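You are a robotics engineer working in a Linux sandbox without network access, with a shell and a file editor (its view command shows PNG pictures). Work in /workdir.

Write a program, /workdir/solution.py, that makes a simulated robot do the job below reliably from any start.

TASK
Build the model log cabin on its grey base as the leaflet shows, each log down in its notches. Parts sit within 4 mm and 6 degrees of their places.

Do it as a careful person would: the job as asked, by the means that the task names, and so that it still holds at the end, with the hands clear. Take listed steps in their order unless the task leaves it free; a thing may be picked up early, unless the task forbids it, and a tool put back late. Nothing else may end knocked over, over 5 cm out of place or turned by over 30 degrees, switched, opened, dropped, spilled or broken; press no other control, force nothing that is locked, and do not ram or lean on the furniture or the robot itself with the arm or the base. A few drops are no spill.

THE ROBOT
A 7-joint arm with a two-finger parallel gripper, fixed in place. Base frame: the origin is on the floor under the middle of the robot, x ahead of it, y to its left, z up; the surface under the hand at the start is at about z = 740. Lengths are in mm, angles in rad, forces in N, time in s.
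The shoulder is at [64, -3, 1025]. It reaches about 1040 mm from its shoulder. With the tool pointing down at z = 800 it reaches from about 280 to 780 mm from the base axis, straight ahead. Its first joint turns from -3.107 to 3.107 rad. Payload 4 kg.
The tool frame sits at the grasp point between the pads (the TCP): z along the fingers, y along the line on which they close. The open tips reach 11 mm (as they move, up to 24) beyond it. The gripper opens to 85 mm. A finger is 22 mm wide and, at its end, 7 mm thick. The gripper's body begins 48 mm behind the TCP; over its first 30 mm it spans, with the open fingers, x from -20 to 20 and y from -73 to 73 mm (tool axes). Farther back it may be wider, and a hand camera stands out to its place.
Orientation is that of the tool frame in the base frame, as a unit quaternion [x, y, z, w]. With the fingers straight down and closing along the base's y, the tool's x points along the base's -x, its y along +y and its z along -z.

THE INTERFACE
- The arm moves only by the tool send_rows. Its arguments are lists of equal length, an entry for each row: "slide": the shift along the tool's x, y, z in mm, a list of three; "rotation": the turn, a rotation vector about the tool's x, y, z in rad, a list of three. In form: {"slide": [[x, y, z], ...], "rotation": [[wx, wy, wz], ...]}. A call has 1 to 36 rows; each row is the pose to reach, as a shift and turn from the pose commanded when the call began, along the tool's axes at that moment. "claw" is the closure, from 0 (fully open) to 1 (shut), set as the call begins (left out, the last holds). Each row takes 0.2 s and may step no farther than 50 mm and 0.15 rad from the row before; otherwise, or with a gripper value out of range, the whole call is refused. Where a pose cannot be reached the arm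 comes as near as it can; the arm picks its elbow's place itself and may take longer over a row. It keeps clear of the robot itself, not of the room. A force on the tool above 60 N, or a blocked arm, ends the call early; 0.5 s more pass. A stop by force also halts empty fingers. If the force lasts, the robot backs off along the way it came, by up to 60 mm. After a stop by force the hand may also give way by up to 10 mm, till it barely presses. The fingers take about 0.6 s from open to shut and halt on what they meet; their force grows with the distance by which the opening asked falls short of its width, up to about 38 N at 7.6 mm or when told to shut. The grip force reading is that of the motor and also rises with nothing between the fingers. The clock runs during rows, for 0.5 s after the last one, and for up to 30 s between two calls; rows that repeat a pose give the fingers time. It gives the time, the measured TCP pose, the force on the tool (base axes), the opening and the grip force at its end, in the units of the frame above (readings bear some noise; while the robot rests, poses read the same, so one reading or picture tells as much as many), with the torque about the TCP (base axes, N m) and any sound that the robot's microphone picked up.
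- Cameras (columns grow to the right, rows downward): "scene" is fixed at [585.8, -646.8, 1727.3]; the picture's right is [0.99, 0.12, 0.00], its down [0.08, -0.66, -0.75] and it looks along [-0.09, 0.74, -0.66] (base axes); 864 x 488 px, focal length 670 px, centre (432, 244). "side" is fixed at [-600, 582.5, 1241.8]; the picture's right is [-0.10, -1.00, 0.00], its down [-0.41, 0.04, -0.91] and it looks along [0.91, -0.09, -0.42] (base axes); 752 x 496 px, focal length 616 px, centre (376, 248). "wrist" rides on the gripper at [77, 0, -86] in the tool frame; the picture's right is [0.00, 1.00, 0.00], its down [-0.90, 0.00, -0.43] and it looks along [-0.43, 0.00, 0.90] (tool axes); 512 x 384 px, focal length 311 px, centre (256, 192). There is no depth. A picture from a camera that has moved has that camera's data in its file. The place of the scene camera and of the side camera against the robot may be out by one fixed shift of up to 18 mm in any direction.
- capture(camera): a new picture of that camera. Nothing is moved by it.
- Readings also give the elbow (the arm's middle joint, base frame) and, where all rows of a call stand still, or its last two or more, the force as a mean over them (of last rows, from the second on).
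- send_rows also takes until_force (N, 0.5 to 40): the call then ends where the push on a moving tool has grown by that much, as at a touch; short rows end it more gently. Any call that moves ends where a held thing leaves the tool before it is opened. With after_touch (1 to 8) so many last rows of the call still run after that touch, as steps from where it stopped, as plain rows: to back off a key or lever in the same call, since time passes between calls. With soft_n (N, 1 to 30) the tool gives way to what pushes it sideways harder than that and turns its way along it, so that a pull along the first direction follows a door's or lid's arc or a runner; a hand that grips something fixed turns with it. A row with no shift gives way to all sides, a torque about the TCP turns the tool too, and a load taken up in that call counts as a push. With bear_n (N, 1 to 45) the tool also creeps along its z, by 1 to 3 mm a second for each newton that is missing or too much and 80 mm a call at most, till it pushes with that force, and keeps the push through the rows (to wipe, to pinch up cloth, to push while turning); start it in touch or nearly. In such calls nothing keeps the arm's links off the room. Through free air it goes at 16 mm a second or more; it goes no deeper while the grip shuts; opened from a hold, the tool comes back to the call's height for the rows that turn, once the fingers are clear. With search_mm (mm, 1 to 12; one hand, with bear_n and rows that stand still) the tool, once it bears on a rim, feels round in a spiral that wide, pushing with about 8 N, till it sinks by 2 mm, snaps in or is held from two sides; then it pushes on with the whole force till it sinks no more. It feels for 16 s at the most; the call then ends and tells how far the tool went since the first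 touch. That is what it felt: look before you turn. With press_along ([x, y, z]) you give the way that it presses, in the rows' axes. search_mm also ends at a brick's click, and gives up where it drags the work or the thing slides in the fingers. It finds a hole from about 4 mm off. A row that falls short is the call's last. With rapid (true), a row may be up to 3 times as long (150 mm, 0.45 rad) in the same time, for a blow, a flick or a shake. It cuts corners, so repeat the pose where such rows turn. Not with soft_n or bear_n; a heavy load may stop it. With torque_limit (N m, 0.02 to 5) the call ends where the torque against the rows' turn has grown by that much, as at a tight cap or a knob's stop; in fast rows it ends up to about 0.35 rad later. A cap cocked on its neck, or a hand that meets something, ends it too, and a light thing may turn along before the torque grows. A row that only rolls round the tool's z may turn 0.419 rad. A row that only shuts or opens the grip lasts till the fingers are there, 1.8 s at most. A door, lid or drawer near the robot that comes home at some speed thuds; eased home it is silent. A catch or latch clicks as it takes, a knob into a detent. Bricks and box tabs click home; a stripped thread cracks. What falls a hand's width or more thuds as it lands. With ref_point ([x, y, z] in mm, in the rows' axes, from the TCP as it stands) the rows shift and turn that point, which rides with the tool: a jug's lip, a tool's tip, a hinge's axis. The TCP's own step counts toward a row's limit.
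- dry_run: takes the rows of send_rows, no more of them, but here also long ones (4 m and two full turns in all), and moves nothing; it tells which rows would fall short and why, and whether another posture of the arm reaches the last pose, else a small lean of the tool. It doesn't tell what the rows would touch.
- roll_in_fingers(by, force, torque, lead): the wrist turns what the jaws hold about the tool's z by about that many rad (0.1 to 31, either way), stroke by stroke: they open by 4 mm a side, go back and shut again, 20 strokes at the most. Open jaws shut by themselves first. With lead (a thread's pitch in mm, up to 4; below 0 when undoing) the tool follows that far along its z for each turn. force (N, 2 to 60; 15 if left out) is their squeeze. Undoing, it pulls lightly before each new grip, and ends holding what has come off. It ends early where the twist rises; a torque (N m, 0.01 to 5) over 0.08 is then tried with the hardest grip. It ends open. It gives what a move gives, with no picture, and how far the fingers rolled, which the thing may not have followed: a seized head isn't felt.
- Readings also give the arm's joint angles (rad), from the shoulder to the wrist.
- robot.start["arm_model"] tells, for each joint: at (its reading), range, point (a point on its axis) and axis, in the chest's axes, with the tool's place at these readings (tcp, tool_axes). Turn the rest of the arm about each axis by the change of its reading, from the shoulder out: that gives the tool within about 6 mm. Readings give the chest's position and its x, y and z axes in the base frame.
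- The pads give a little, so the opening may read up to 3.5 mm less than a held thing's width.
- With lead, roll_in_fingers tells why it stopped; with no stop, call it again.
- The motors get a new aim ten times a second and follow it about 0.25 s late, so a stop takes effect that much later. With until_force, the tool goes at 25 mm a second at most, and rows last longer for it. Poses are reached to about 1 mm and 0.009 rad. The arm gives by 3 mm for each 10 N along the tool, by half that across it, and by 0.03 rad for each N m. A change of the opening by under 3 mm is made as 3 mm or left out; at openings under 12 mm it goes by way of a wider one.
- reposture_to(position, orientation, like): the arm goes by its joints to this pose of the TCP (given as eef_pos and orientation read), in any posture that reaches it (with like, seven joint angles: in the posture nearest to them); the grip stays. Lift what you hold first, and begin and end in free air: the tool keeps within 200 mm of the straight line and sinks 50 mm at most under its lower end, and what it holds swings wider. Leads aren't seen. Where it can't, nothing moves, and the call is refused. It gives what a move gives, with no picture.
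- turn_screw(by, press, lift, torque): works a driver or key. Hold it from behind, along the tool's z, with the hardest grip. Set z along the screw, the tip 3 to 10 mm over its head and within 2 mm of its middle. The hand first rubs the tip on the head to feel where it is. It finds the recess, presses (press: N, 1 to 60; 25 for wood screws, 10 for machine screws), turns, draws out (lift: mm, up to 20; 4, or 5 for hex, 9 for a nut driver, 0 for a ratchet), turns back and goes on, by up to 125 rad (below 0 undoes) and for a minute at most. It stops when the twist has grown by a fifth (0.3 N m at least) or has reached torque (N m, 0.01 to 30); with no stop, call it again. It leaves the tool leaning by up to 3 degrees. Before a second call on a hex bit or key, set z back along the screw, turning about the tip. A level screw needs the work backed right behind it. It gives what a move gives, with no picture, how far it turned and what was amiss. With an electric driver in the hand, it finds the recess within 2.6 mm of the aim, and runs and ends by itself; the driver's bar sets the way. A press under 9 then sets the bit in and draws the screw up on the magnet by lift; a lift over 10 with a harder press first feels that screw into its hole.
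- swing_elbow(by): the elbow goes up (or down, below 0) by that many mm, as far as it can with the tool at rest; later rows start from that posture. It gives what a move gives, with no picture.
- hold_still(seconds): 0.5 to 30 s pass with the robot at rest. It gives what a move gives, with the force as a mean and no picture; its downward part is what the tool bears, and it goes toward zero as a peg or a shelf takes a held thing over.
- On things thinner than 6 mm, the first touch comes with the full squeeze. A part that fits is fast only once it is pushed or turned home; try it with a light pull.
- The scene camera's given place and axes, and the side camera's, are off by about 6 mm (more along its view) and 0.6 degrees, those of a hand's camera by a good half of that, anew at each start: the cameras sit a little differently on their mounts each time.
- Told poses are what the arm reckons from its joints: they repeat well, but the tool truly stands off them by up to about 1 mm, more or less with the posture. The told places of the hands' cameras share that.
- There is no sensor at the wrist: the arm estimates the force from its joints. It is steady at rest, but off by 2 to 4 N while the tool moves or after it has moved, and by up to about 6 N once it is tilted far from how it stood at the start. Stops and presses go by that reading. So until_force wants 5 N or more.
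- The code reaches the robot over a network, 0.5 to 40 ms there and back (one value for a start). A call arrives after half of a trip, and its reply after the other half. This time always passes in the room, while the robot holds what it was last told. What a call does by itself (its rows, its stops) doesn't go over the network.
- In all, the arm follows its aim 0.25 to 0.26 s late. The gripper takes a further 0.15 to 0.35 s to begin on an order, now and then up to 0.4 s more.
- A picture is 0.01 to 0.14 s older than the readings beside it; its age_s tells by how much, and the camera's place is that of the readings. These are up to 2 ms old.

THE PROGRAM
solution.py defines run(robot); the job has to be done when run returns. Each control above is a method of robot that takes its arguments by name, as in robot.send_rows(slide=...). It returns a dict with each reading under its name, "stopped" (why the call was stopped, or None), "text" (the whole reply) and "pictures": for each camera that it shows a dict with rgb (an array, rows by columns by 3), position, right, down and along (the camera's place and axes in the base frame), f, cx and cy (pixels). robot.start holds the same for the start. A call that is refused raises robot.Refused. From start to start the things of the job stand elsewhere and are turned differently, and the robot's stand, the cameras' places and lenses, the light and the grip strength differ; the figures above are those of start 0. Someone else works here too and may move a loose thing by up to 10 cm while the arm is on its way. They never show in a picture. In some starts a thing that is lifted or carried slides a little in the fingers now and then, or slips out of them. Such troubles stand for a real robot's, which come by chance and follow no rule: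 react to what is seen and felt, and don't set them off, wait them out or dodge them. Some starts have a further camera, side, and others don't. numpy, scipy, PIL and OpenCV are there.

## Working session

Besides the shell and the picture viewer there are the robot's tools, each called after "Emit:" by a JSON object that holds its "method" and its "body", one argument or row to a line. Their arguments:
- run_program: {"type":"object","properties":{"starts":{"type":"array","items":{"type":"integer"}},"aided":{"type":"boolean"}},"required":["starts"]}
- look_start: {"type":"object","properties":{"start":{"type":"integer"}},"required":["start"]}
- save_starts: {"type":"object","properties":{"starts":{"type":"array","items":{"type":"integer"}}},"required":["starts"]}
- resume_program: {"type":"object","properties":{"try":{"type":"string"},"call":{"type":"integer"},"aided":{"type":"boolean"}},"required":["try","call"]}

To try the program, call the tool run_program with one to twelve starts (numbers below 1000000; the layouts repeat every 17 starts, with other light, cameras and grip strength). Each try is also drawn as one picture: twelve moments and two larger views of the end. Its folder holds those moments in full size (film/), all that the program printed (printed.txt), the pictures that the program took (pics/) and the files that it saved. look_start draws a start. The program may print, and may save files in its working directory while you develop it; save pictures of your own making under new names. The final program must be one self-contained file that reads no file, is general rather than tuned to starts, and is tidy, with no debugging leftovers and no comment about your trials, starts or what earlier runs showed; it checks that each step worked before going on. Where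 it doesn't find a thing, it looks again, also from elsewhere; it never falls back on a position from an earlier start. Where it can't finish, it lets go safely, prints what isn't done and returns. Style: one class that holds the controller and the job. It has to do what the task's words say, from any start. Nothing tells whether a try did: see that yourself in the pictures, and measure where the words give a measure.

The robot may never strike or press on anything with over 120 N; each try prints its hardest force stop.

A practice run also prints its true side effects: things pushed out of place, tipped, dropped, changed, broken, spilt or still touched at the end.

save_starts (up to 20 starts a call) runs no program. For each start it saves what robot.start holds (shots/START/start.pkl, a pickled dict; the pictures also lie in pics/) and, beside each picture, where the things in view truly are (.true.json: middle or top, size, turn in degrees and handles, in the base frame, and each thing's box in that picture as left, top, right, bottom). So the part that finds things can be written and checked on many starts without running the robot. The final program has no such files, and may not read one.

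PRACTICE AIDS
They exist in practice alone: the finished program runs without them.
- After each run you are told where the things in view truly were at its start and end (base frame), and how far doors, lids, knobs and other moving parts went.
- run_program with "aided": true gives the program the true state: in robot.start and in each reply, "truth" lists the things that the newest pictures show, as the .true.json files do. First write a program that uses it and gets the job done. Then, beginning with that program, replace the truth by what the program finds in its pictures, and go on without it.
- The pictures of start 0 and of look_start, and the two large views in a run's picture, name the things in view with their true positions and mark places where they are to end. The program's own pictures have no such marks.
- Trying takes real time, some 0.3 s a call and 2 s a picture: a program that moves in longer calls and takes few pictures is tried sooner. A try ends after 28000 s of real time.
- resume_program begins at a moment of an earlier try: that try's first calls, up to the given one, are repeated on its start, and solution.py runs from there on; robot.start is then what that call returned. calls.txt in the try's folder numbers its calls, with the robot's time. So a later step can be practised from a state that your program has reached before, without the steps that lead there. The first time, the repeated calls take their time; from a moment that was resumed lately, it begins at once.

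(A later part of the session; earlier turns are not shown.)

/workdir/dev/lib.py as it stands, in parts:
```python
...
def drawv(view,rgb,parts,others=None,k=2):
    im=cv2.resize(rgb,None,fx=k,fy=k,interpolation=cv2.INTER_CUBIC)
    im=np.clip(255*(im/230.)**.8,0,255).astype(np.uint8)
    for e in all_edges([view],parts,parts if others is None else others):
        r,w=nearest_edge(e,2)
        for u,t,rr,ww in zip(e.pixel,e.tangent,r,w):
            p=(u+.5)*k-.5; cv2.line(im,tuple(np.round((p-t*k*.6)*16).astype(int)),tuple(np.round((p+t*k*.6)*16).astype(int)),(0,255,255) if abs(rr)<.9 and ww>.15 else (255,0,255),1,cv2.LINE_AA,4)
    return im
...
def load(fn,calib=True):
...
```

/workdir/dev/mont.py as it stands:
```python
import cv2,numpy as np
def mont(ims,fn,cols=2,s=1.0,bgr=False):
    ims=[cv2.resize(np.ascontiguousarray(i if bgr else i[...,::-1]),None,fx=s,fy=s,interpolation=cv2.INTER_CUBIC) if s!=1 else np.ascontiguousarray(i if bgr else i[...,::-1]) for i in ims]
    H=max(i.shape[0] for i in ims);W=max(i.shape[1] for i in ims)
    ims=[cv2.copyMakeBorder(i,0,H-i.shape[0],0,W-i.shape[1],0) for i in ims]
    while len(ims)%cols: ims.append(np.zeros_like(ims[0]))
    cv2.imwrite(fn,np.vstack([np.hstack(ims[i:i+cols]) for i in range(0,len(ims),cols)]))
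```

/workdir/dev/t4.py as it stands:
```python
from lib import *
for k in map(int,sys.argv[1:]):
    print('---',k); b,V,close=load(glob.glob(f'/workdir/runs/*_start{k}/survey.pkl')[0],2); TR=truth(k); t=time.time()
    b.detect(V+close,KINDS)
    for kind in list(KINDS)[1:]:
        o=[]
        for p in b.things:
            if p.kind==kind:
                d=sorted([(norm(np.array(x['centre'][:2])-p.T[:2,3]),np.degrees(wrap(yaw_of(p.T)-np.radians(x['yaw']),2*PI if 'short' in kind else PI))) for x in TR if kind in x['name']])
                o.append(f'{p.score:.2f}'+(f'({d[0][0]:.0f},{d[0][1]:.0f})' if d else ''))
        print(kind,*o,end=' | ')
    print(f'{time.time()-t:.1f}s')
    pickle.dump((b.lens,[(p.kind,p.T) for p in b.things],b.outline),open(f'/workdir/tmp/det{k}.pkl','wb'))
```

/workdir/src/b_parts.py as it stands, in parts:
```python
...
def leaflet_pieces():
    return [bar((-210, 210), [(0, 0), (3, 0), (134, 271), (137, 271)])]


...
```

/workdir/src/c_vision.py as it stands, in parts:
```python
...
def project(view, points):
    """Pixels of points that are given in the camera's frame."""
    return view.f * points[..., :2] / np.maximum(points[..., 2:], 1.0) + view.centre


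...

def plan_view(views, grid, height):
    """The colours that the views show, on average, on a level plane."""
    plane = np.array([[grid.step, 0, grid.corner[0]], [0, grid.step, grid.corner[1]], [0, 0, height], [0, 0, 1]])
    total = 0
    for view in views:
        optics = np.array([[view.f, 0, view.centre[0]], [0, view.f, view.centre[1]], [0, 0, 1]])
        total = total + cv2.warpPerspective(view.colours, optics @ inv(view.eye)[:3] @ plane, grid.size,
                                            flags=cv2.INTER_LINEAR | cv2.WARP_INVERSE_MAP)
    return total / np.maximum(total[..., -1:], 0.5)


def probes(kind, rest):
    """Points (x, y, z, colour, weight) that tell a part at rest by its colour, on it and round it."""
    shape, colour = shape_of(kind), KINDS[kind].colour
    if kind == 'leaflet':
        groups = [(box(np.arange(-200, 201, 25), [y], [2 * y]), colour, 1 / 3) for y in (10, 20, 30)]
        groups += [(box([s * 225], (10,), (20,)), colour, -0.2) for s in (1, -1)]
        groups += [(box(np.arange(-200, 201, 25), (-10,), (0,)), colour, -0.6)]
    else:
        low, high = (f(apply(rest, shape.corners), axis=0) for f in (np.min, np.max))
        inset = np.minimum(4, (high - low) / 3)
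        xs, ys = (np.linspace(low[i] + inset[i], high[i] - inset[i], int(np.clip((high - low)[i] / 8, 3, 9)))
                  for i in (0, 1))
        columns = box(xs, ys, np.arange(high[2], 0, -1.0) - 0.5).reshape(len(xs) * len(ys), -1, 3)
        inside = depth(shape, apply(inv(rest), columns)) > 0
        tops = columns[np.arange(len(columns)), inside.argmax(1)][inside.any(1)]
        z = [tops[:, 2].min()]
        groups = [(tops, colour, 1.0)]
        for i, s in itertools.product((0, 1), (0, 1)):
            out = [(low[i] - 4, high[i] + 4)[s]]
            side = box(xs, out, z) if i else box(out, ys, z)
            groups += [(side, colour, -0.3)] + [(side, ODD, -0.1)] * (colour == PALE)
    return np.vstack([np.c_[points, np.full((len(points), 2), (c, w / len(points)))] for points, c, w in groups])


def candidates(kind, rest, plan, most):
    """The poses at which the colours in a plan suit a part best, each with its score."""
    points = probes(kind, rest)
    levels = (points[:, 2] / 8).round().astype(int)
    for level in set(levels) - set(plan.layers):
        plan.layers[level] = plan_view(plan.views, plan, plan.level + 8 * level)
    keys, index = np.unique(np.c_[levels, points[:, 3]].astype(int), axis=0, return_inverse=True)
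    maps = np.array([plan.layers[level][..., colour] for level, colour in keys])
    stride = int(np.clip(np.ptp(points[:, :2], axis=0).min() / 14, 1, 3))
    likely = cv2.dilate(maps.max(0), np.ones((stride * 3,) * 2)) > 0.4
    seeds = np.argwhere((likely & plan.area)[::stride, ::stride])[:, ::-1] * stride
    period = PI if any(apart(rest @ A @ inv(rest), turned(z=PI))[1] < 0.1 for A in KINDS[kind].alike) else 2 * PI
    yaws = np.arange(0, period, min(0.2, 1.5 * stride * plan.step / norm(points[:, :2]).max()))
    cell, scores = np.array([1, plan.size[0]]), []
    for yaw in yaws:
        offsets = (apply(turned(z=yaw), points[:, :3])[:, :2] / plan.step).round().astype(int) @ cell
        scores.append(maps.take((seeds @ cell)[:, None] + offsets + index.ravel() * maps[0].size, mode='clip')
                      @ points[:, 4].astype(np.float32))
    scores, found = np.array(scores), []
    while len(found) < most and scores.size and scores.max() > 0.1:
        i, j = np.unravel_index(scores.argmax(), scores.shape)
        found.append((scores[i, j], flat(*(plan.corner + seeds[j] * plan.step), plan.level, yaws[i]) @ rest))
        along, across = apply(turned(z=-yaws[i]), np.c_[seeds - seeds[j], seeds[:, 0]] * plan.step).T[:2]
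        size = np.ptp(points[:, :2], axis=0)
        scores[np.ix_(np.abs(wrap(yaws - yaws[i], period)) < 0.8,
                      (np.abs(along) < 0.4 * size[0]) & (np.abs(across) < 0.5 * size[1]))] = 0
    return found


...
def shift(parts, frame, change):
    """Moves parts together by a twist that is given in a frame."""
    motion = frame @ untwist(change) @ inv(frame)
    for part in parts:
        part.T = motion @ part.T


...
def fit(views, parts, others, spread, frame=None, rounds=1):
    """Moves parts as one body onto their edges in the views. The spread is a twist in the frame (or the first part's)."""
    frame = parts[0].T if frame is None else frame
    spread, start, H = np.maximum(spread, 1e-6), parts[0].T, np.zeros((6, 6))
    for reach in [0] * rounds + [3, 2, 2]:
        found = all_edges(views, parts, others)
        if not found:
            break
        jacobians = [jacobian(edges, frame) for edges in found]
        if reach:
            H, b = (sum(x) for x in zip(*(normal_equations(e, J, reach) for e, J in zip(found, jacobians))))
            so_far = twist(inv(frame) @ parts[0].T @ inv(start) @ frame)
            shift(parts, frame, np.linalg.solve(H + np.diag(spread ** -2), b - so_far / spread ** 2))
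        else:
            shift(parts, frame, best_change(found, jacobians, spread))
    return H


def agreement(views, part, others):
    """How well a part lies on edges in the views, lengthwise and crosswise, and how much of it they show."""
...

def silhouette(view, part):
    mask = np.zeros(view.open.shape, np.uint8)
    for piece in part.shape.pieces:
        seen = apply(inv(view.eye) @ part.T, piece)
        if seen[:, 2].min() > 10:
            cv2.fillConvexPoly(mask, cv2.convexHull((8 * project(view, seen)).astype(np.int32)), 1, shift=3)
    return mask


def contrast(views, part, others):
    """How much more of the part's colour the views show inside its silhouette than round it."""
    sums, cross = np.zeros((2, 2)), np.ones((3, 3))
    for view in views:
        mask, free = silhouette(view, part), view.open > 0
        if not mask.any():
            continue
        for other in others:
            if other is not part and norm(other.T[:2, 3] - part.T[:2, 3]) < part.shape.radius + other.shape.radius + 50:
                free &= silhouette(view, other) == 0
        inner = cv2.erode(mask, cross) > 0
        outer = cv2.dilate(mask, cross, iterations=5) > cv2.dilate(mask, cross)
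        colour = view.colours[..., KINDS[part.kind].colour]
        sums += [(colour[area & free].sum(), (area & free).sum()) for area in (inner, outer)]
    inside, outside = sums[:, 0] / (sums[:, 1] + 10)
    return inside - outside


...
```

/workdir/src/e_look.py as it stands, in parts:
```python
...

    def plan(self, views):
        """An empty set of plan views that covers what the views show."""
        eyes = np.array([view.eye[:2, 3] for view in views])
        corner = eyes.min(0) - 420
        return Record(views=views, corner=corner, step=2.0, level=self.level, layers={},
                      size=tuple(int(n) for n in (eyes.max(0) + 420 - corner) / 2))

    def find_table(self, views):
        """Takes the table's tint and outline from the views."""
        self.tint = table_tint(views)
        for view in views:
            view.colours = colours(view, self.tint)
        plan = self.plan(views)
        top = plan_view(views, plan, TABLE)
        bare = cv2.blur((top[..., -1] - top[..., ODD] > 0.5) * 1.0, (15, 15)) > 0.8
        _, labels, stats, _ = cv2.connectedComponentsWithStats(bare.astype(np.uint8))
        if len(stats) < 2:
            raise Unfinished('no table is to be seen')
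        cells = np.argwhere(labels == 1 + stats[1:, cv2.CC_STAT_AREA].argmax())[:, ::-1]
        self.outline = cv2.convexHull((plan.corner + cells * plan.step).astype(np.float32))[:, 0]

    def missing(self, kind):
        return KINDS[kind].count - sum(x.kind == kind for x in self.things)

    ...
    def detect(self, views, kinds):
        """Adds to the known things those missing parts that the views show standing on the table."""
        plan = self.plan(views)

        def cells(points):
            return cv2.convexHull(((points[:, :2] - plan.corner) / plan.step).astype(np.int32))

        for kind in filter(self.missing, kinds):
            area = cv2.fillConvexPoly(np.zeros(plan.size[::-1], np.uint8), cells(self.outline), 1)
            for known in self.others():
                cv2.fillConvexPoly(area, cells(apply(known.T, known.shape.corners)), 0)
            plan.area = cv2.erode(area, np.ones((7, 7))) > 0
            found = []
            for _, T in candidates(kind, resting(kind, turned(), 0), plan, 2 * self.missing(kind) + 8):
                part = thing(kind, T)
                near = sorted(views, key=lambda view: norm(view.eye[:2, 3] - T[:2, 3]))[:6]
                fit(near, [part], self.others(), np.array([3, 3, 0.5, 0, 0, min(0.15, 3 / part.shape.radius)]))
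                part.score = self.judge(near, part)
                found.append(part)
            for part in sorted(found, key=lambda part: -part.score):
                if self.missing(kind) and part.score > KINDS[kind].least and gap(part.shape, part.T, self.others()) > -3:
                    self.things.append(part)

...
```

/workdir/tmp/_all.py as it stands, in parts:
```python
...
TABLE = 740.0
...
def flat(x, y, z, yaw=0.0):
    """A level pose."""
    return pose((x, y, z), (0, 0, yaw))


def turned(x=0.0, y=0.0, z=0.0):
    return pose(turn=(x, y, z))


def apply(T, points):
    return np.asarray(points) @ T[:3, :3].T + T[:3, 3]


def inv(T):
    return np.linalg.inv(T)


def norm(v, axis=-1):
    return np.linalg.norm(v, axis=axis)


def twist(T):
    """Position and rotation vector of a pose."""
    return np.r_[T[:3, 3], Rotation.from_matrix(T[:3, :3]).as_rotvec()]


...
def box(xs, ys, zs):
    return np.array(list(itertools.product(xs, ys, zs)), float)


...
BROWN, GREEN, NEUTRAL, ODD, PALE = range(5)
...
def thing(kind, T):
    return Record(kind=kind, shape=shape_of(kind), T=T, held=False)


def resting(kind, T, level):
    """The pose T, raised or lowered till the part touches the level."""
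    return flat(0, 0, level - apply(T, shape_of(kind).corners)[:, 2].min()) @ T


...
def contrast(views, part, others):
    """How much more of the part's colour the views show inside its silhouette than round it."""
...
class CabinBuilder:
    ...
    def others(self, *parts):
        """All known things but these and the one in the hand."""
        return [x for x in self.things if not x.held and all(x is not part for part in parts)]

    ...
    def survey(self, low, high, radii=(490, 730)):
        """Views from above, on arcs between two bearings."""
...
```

View /workdir/tmp/a.png

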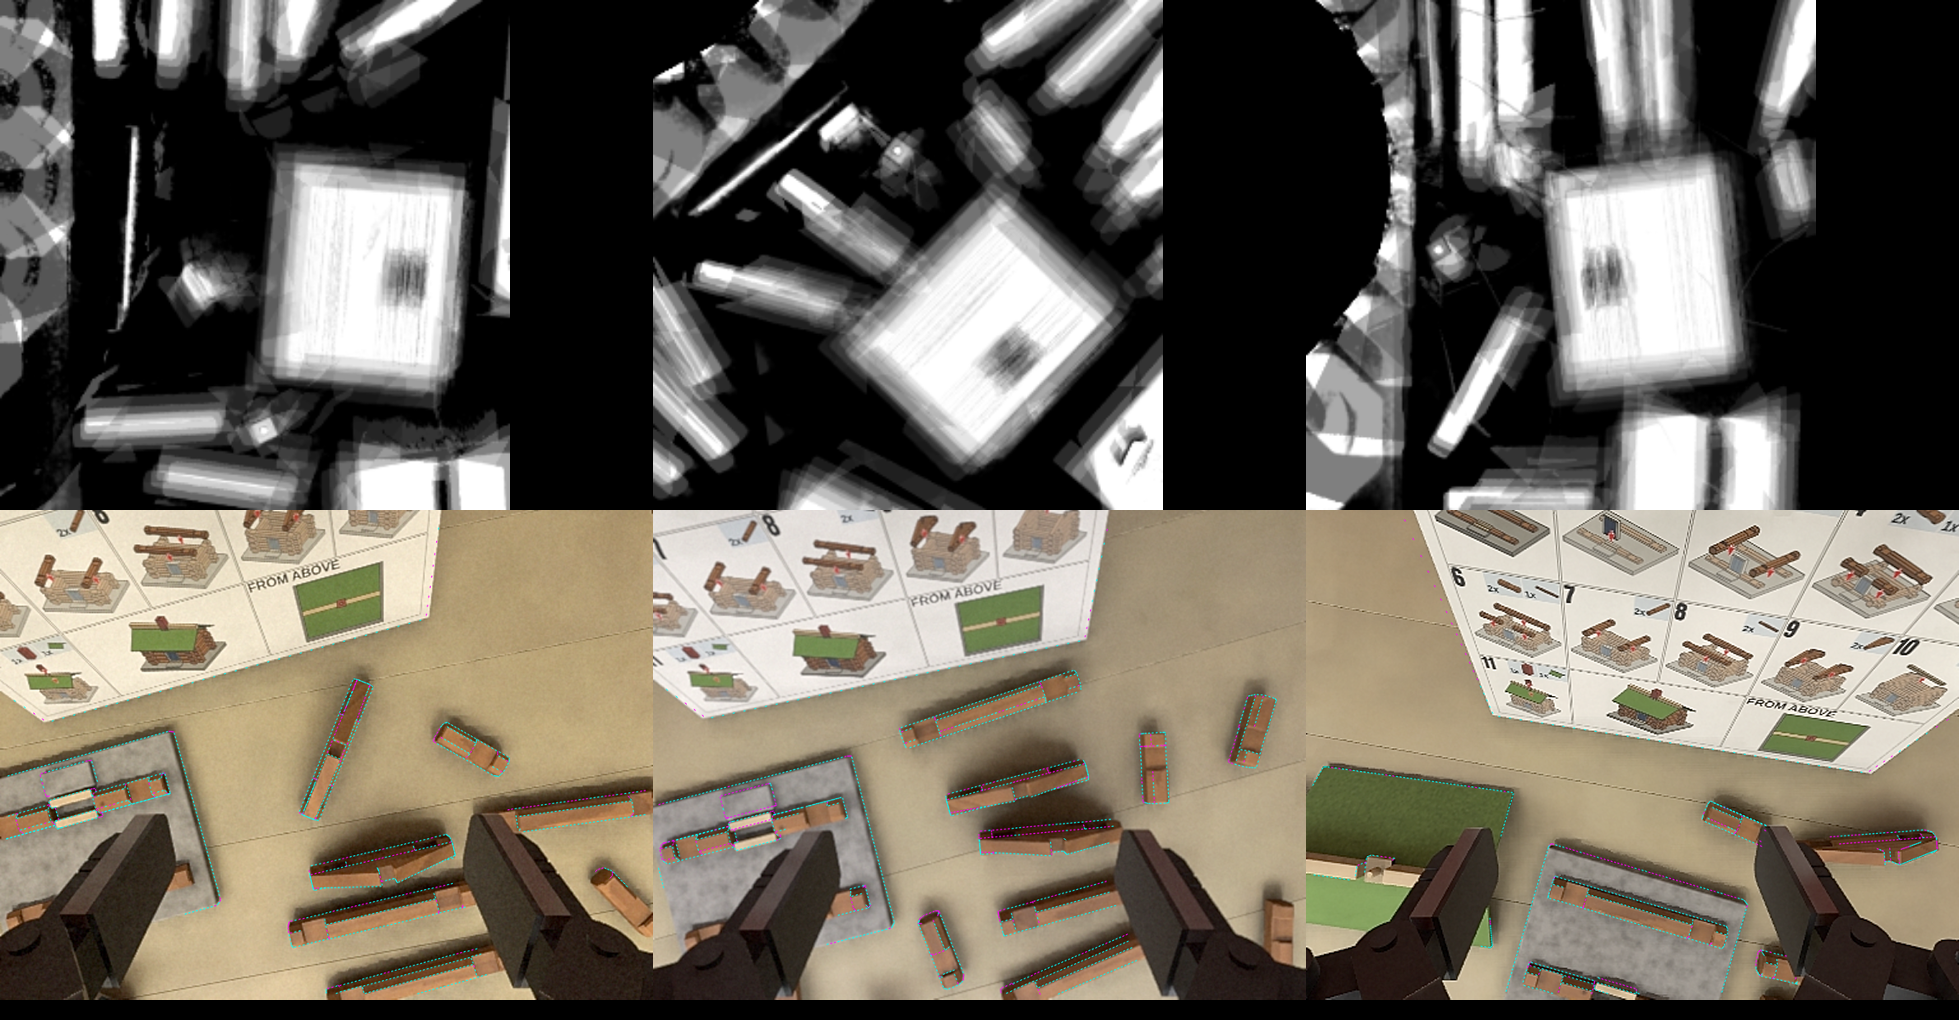

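```bash
cd /workdir && python - <<'E'
s=open('src/c_vision.py').read()
s=s.replace('''def plan_view(views, grid, height):
    """The colours that the views show, on average, on a level plane."""
    plane = np.array([[grid.step, 0, grid.corner[0]], [0, grid.step, grid.corner[1]], [0, 0, height], [0, 0, 1]])
    total = 0
    for view in views:
        optics = np.array([[view.f, 0, view.centre[0]], [0, view.f, view.centre[1]], [0, 0, 1]])
        total = total + cv2.warpPerspective(view.colours, optics @ inv(view.eye)[:3] @ plane, grid.size,
                                            flags=cv2.INTER_LINEAR | cv2.WARP_INVERSE_MAP)
    return total / np.maximum(total[..., -1:], 0.5)
''','''def make_plan(views, known):
    """A grid over what the views show, and their colours without those of the known things."""
    eyes = np.array([view.eye[:2, 3] for view in views])
    corner = eyes.min(0) - 420
    left = [view.colours * (cv2.dilate(silhouette(view, known), np.ones((3, 3))) == 0)[..., None] for view in views]
    return Record(views=views, colours=left, corner=corner, step=2.0,
                  size=tuple(int(n) for n in (eyes.max(0) + 420 - corner) / 2))


def plan_view(plan, colour, height):
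    """How much of a colour the views show, on average, on a level plane, and in how many views."""
    plane = np.array([[plan.step, 0, plan.corner[0]], [0, plan.step, plan.corner[1]], [0, 0, height], [0, 0, 1]])
    total = 0
    for view, layers in zip(plan.views, plan.colours):
        optics = np.array([[view.f, 0, view.centre[0]], [0, view.f, view.centre[1]], [0, 0, 1]])
        total = total + cv2.warpPerspective(layers[..., [colour, -1]].copy(), optics @ inv(view.eye)[:3] @ plane,
                                            plan.size, flags=cv2.INTER_LINEAR | cv2.WARP_INVERSE_MAP)
    return total[..., 0] / (total[..., 1] + 0.3), total[..., 1]


def silhouette(view, parts):
    mask = np.zeros(view.open.shape, np.uint8)
    for part in parts:
        for piece in part.shape.pieces:
            seen = apply(inv(view.eye) @ part.T, piece)
            if seen[:, 2].min() > 10:
                cv2.fillConvexPoly(mask, cv2.convexHull((8 * project(view, seen)).astype(np.int32)), 1, shift=3)
    return mask
''')
a=s.index('def silhouette(view, part):'); b=s.index('def contrast')
s=s[:a]+s[b:]
s=s.replace('''        mask, free = silhouette(view, part), view.open > 0
        if not mask.any():
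            continue
        for other in others:
            if other is not part and norm(other.T[:2, 3] - part.T[:2, 3]) < part.shape.radius + other.shape.radius + 50:
                free &= silhouette(view, other) == 0
''','''        mask, free = silhouette(view, [part]), view.open > silhouette(view, near)
''').replace('''    sums, cross = np.zeros((2, 2)), np.ones((3, 3))
''','''    sums, cross = np.zeros((2, 2)), np.ones((3, 3))
    near = [x for x in others if norm(x.T[:2, 3] - part.T[:2, 3]) < part.shape.radius + x.shape.radius + 50]
''')
s=s.replace('''def candidates(kind, rest, plan, most):
    """The poses at which the colours in a plan suit a part best, each with its score."""
    points = probes(kind, rest)
    levels = (points[:, 2] / 8).round().astype(int)
    for level in set(levels) - set(plan.layers):
        plan.layers[level] = plan_view(plan.views, plan, plan.level + 8 * level)
    keys, index = np.unique(np.c_[levels, points[:, 3]].astype(int), axis=0, return_inverse=True)
    maps = np.array([plan.layers[level][..., colour] for level, colour in keys])
''','''def candidates(kind, rest, plan, outline, level, most):
    """The poses within an outline at which the colours in a plan suit a resting part best."""
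    points = probes(kind, rest)
    keys, index = np.unique(np.c_[points[:, 2] / 8, points[:, 3]].round().astype(int), axis=0, return_inverse=True)
    maps = np.array([plan_view(plan, colour, level + 8 * layer)[0] for layer, colour in keys])
    area = cv2.fillConvexPoly(np.zeros(maps[0].shape, np.uint8), ((outline - plan.corner) / plan.step).astype(np.int32), 1)
''').replace("(likely & plan.area)","(likely & (area > 0))").replace("found.append((scores[i, j], flat(*(plan.corner + seeds[j] * plan.step), plan.level, yaws[i]) @ rest))","found.append(flat(*(plan.corner + seeds[j] * plan.step), level, yaws[i]) @ rest)")
s=s.replace("groups = [(tops, colour, 1.0)]","groups = [(np.vstack([tops, tops * (1, 1, 0.5)]) if colour == ODD else tops, colour, 1.0)]")
s=s.replace('''    for reach in [0] * rounds + [3, 2, 2]:
''','''    for reach in [0] * rounds + [3] + [2] * 6:
''').replace('''            shift(parts, frame, np.linalg.solve(H + np.diag(spread ** -2), b - so_far / spread ** 2))
''','''            change = np.linalg.solve(H + np.diag(spread ** -2), b - so_far / spread ** 2)
            shift(parts, frame, 1.3 * change)
            if reach == 2 and norm(change * (1, 1, 1, 80, 80, 80)) < 0.05:
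                break
''')
open('src/c_vision.py','w').write(s)
s=open('src/e_look.py').read()
a=s.index('    def plan(self'); b=s.index('    def find_table')
s=s[:a]+s[b:]
s=s.replace('''        plan = self.plan(views)
        top = plan_view(views, plan, TABLE)
        bare = cv2.blur((top[..., -1] - top[..., ODD] > 0.5) * 1.0, (15, 15)) > 0.8
''','''        plan = make_plan(views, [])
        odd, seen = plan_view(plan, ODD, TABLE)
        bare = cv2.blur((odd < 0.4) * (seen > 0.5) * 1.0, (15, 15)) > 0.8
''')
a=s.index('        plan = self.plan(views)\n\n        def cells'); b=s.index('                part = thing(kind, T)')
s=s[:a]+'''        for kind in filter(self.missing, kinds):
            plan, found = make_plan(views, self.others()), []
            for T in candidates(kind, resting(kind, turned(), 0), plan, self.outline, self.level, 2 * self.missing(kind) + 8):
'''+s[b:]
s=s.replace("min(0.15, 3 / part.shape.radius)","0.4 if kind == 'chimney' else 4 / part.shape.radius")
open('src/e_look.py','w').write(s)
E
cat >> dev/t4.py <<'E'
    lf=b.things[1]; T0=lf.T.copy(); fit(V,[lf],[],np.array([3,3,.3,.06,0,.01]),rounds=3); print('leaflet',twist(inv(T0)@lf.T),agreement(V,lf,[]))
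E
cd dev; python t4.py 2 4 5 6 8 9 | grep -v '^\[' 
```

```text
--- 2
leaflet 0.14 | roof 0.47 | gable 0.51 0.50 | long log 0.58(1,-0) 0.56(0,0) 0.55(1,-0) 0.54(1,-0) | cross log 0.60(1,-0) 0.57(1,0) 0.57(2,0) 0.54(1,-0) 0.52(0,0) 0.47(1,-0) | short log 0.58(1,-0) 0.58(1,0) 0.55(1,0) 0.46(1,-0) | beam 0.24 | door 0.25(1,5) | chimney 0.43 | 16.3s
leaflet [ 2.2   0.38  0.05 -0.04 -0.    0.  ] (np.float64(0.34973769655443376), np.float64(531.2948680552117))
--- 4
leaflet 0.18 | roof 0.54 | gable 0.50 0.48 | long log 0.55(2,-1) 0.55(2,-0) 0.50(1,0) 0.50(2,-0) | cross log 0.62(2,-0) 0.62(2,-0) 0.59(2,-0) 0.57(1,0) 0.56(1,0) 0.50(3,-0) | short log 0.61(2,-0) 0.60(1,0) 0.59(2,-0) 0.56(2,-0) | beam 0.28 | door 0.34(1,-0) | chimney 0.48 | 15.7s
leaflet [ 1.25  0.44  0.02 -0.01  0.   -0.  ] (np.float64(0.645220871663125), np.float64(269.3748132698729))
--- 5
leaflet 0.17 | roof 0.56 | gable 0.40 0.37 | long log 0.41(1,-0) 0.40(1,-0) 0.40(1,-0) 0.39(1,-0) | cross log 0.50(1,-0) 0.49(1,-0) 0.45(1,0) 0.44(2,0) 0.44(2,-0) 0.39(2,-0) | short log 0.49(2,0) 0.47(1,1) 0.47(1,-0) 0.46(1,-1) | beam 0.25 | door 0.28(1,1) | chimney 0.17 | 16.6s
leaflet [ 1.83  0.36  0.01 -0.01 -0.    0.  ] (np.float64(0.5191262421805224), np.float64(299.7859360087514))
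--- 6
leaflet 0.13 | roof 0.55 | gable 0.46 0.44 | long log 0.53(1,-0) 0.52(1,-0) 0.50(1,-0) 0.44(1,0) | cross log 0.55(1,0) 0.55(1,0) 0.53(0,0) 0.52(0,-0) 0.52(1,-0) 0.51(1,0) | short log 0.58(1,0) 0.55(1,0) 0.52(1,-0) 0.48(1,-0) | beam 0.26 | door 0.29(2,0) | chimney 0.38 | 15.5s
leaflet [ 1.79  1.07  0.01 -0.02 -0.    0.02] (np.float64(0.6161289062827187), np.float64(289.2189975331134))
--- 8
leaflet 0.18 | roof 0.54 | gable 0.56 0.55 | long log 0.54(1,-0) 0.54(2,0) 0.52(1,0) 0.48(1,-0) | cross log 0.65(1,0) 0.60(1,-0) 0.60(1,0) 0.57(1,0) 0.56(1,0) 0.54(1,0) | short log 0.61(1,0) 0.61(1,-0) 0.59(1,0) 0.56(1,0) | beam 0.23 | door 0.33(1,0) | chimney | 16.1s
leaflet [ 0.79  2.8   0.06 -0.02 -0.    0.  ] (np.float64(0.526953864879605), np.float64(555.6167941659896))
--- 9
leaflet 0.27 | roof 0.51 | gable 0.55 0.47 | long log 0.54(2,-0) 0.53(1,-0) 0.50(2,-0) 0.50(2,0) | cross log 0.59(2,-0) 0.59(1,-0) 0.58(2,0) 0.55(1,-0) 0.53(2,-0) 0.50(2,-0) | short log 0.59(2,-1) 0.57(2,-0) 0.55(1,0) 0.51(2,-1) | beam 0.22 | door 0.29(2,0) | chimney 0.50 | 17.4s
leaflet [ 1.04 -0.13  0.01 -0.01 -0.    0.01] (np.float64(0.6347009271800872), np.float64(248.87257525399846))
```

```bash
cd /workdir && sed -i 's/bar((-210, 210), \[(0, 0), (3, 0), (134, 271), (137, 271)\])/bar((-208.5, 208.5), [(0, 0), (3, 0), (139, 269), (142, 269)])/' src/b_parts.py && cat > dev/t5.py <<'E'
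from lib import *
ims=[]
for k in (5,8):
    b,V,close=load(glob.glob(f'/workdir/runs/*_start{k}/survey.pkl')[0]); L,P,_=pickle.load(open(f'/workdir/tmp/det{k}.pkl','rb'))
    b.things=[thing(*p) for p in P if p[0]!='chimney']; A=V+close; plan=make_plan(A,b.things); R=[]
    for T in candidates('chimney',resting('chimney',turned(),0),plan,b.outline,b.level,10):
        p=thing('chimney',T); near = sorted(A, key=lambda view: norm(view.eye[:2, 3] - T[:2, 3]))[:6]
        fit(near,[p],b.things,np.array([3,3,.5,0,0,.4])); R.append(p)
        print(T[:2,3],p.T[:2,3],np.array(agreement(near,p,b.things)),round(contrast(near,p,b.things),2))
    p=R[0]; near = sorted(A, key=lambda view: norm(view.eye[:2, 3] - p.T[:2, 3]))[:4]
    for v in near:
        u=(project(v,apply(inv(v.eye),p.T[:3,3]))*4).astype(int); im=cv2.copyMakeBorder(drawv(v,v.rgb,[p],b.things,4),200,200,200,200,0)
        ims.append(im[max(0,u[1]):u[1]+400,max(0,u[0]):u[0]+400])
mont([i for i in ims if i.size],'/workdir/tmp/a.png',4,1)
E
cd dev; python t5.py
```

```text
[1039.58  212.51] [1039.6   213.33] [ 0.34 95.18] 0.5
[1039.58  212.51] [1039.63  213.29] [ 0.34 94.89] 0.49
[843.58 524.51] [843.78 524.31] [ 0.05 63.13] 0.3
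[843.58 524.51] [843.08 525.03] [ 0.07 71.21] 0.34
[603.58 328.51] [603.47 328.11] [  0.05 114.71] 0.4
[599.58 332.51] [599.62 332.62] [  0.06 110.31] 0.37
[591.58 340.51] [591.53 340.75] [  0.06 133.58] 0.31
[787.58 484.51] [785.63 486.7 ] [ 0.23 79.17] 0.52
[787.58 484.51] [785.62 486.66] [ 0.23 79.21] 0.51
[583.58 348.51] [582.49 348.22] [  0.07 120.93] 0.3
[957.87 285.63] [957.55 285.68] [ 0.12 52.49] 0.57
[957.87 285.63] [957.11 284.35] [ 0.14 52.75] 0.64
[ 845.87 -130.37] [ 845.88 -130.39] [ 0.05 62.69] 0.36
[929.87 285.63] [929.91 285.67] [ 0.05 68.43] 0.4
[933.87 285.63] [933.93 286.21] [ 0.06 60.39] 0.41
[445.87 -86.37] [444.88 -85.62] [  0.08 128.01] 0.32
[445.87 -86.37] [444.95 -85.58] [  0.07 138.33] 0.31
[ 849.87 -130.37] [ 849.87 -130.43] [ 0.13 76.18] 0.34
[ 441.87 -154.37] [ 441.05 -154.05] [  0.08 181.71] 0.37
[ 845.87 -130.37] [ 845.67 -130.24] [ 0.09 61.7 ] 0.4
```

View /workdir/tmp/a.png

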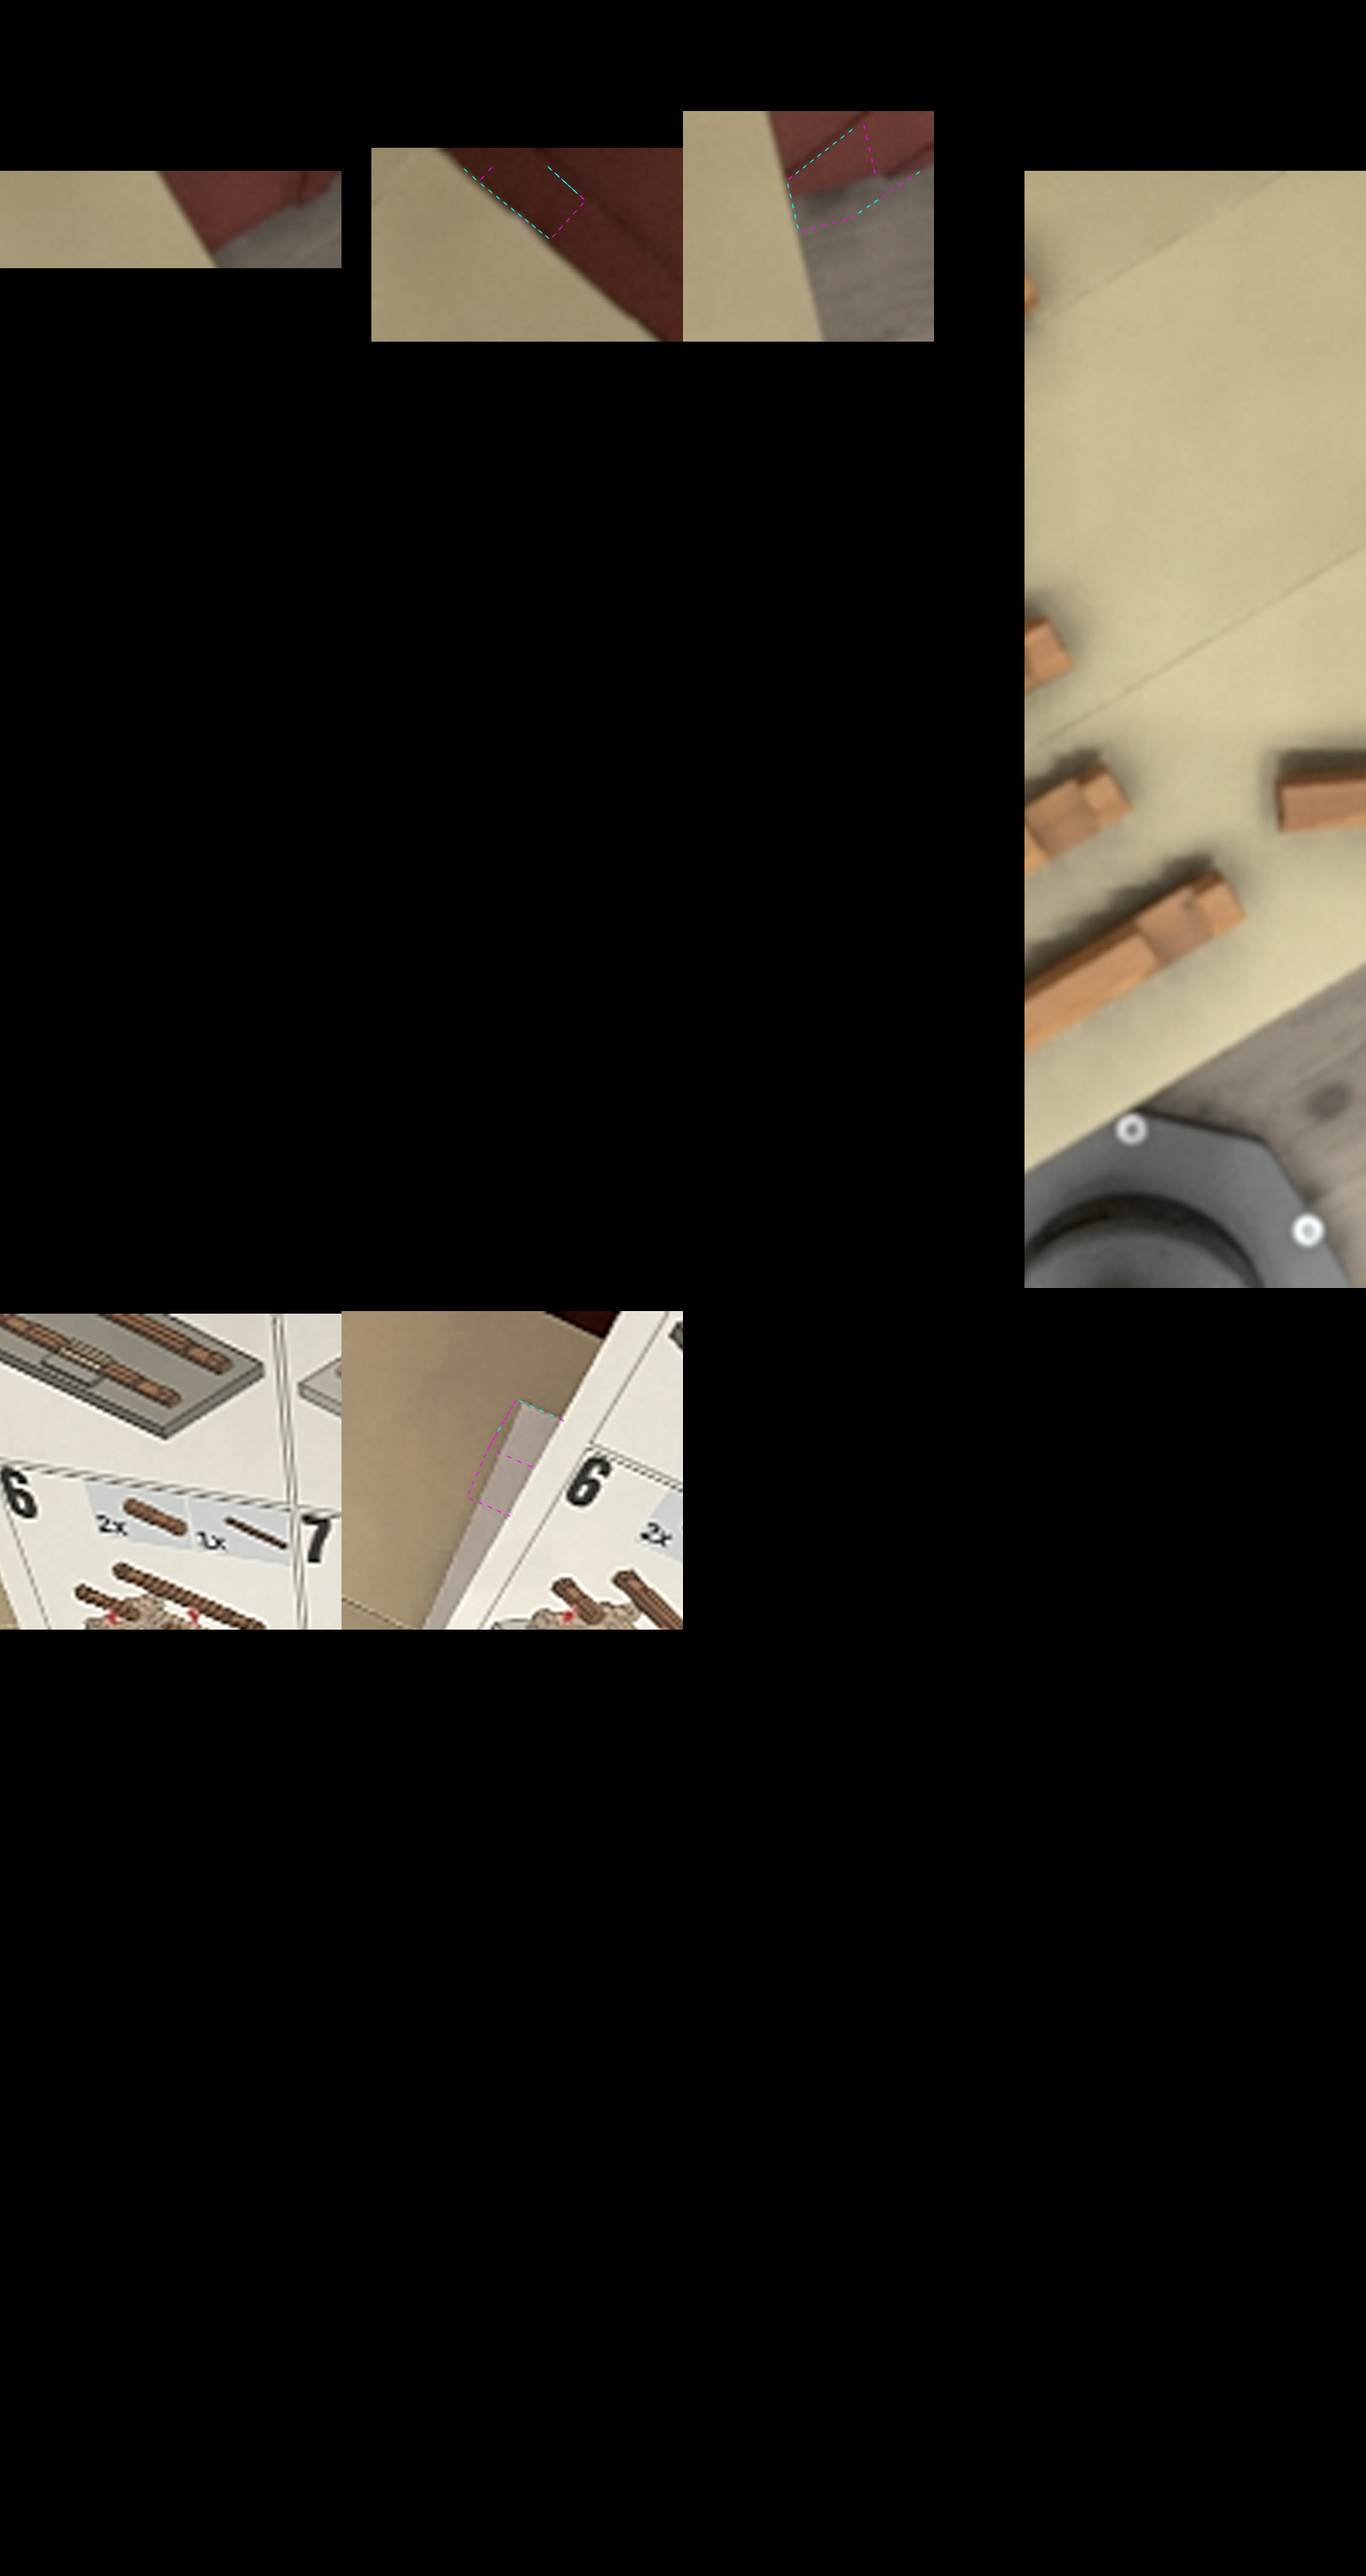

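```bash
cd /workdir && python - <<'E'
s=open('src/c_vision.py').read()
s=s.replace('''    """How much of a colour the views show, on average, on a level plane, and in how many views."""''','''    """Where on a level plane the views show a colour (1), another one (-1) or nothing (0)."""''')
s=s.replace("return total[..., 0] / (total[..., 1] + 0.3), total[..., 1]","return (2 * total[..., 0] - total[..., 1]) / (total[..., 1] + 0.7)")
s=s.replace("level + 8 * layer)[0] for","level + 8 * layer) for")
s=s.replace("np.ones((stride * 3,) * 2)) > 0.4","np.ones((stride * 3,) * 2)) > 0.05")
s=s.replace("(likely & (area > 0))","(likely & (cv2.erode(area, np.ones((9, 9))) > 0))")
s=s.replace("cv2.dilate(silhouette(view, known), np.ones((3, 3)))","cv2.dilate(silhouette(view, known), np.ones((5, 5)))")
s=s.replace('''    inside, outside = sums[:, 0] / (sums[:, 1] + 10)
    return inside - outside
''','''    inside, outside = (sums[:, 0] + 0.5 * 20) / (sums[:, 1] + 20)
    return inside - outside
''')
open('src/c_vision.py','w').write(s)
s=open('src/e_look.py').read()
s=s.replace('''        odd, seen = plan_view(plan, ODD, TABLE)
        bare = cv2.blur((odd < 0.4) * (seen > 0.5) * 1.0, (15, 15)) > 0.8
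''','''        bare = cv2.blur((plan_view(plan, ODD, TABLE) < -0.2) * 1.0, (15, 15)) > 0.8
''')
open('src/e_look.py','w').write(s)
s=open('src/b_parts.py').read()
s=s.replace("(139, 269), (142, 269)])]","(139, 269), (142, 269)]), box((-208.5, 208.5), (3, 190), (0, 2))]")
open('src/b_parts.py','w').write(s)
E
sed -i '$d' dev/t4.py; cd dev; python t4.py 2 4 5 6 8 9 | grep -v '^\[' | sed 's/long log.*short/short/'
```

```text
--- 2
leaflet 0.10 | roof 0.47 | gable 0.51 0.50 | short log 0.58(1,-0) 0.57(1,0) 0.55(1,0) 0.45(1,-0) | beam 0.24 | door 0.25(1,5) | chimney 0.43 | 17.2s
--- 4
leaflet 0.13 | roof 0.54 | gable 0.50 0.48 | short log 0.61(2,-0) 0.60(1,0) 0.59(2,-0) 0.56(2,-0) | beam 0.28 | door 0.34(1,-0) | chimney 0.48 | 16.5s
--- 5
leaflet 0.18 | roof 0.56 | gable 0.40 0.36 | short log 0.48(2,0) 0.47(1,1) 0.47(1,-0) 0.46(1,-1) | beam 0.25 | door 0.26(2,0) | chimney 0.32 | 17.0s
--- 6
leaflet 0.10 | roof 0.55 | gable 0.45 0.44 | short log 0.57(1,0) 0.55(1,0) 0.52(1,-0) 0.48(1,-0) | beam 0.26 | door 0.28(2,0) | chimney 0.38 | 17.1s
--- 8
leaflet 0.19 | roof 0.54 | gable 0.56 0.55 | short log 0.61(1,0) 0.61(1,-0) 0.59(1,0) 0.56(1,0) | beam 0.23 | door 0.32(1,0) | chimney 0.47 | 19.5s
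--- 9
leaflet 0.20 | roof 0.51 | gable 0.55 0.47 | short log 0.59(2,-1) 0.57(2,-0) 0.54(1,0) 0.51(2,-1) | beam 0.22 | door 0.28(2,0) | chimney 0.50 | 17.9s
```

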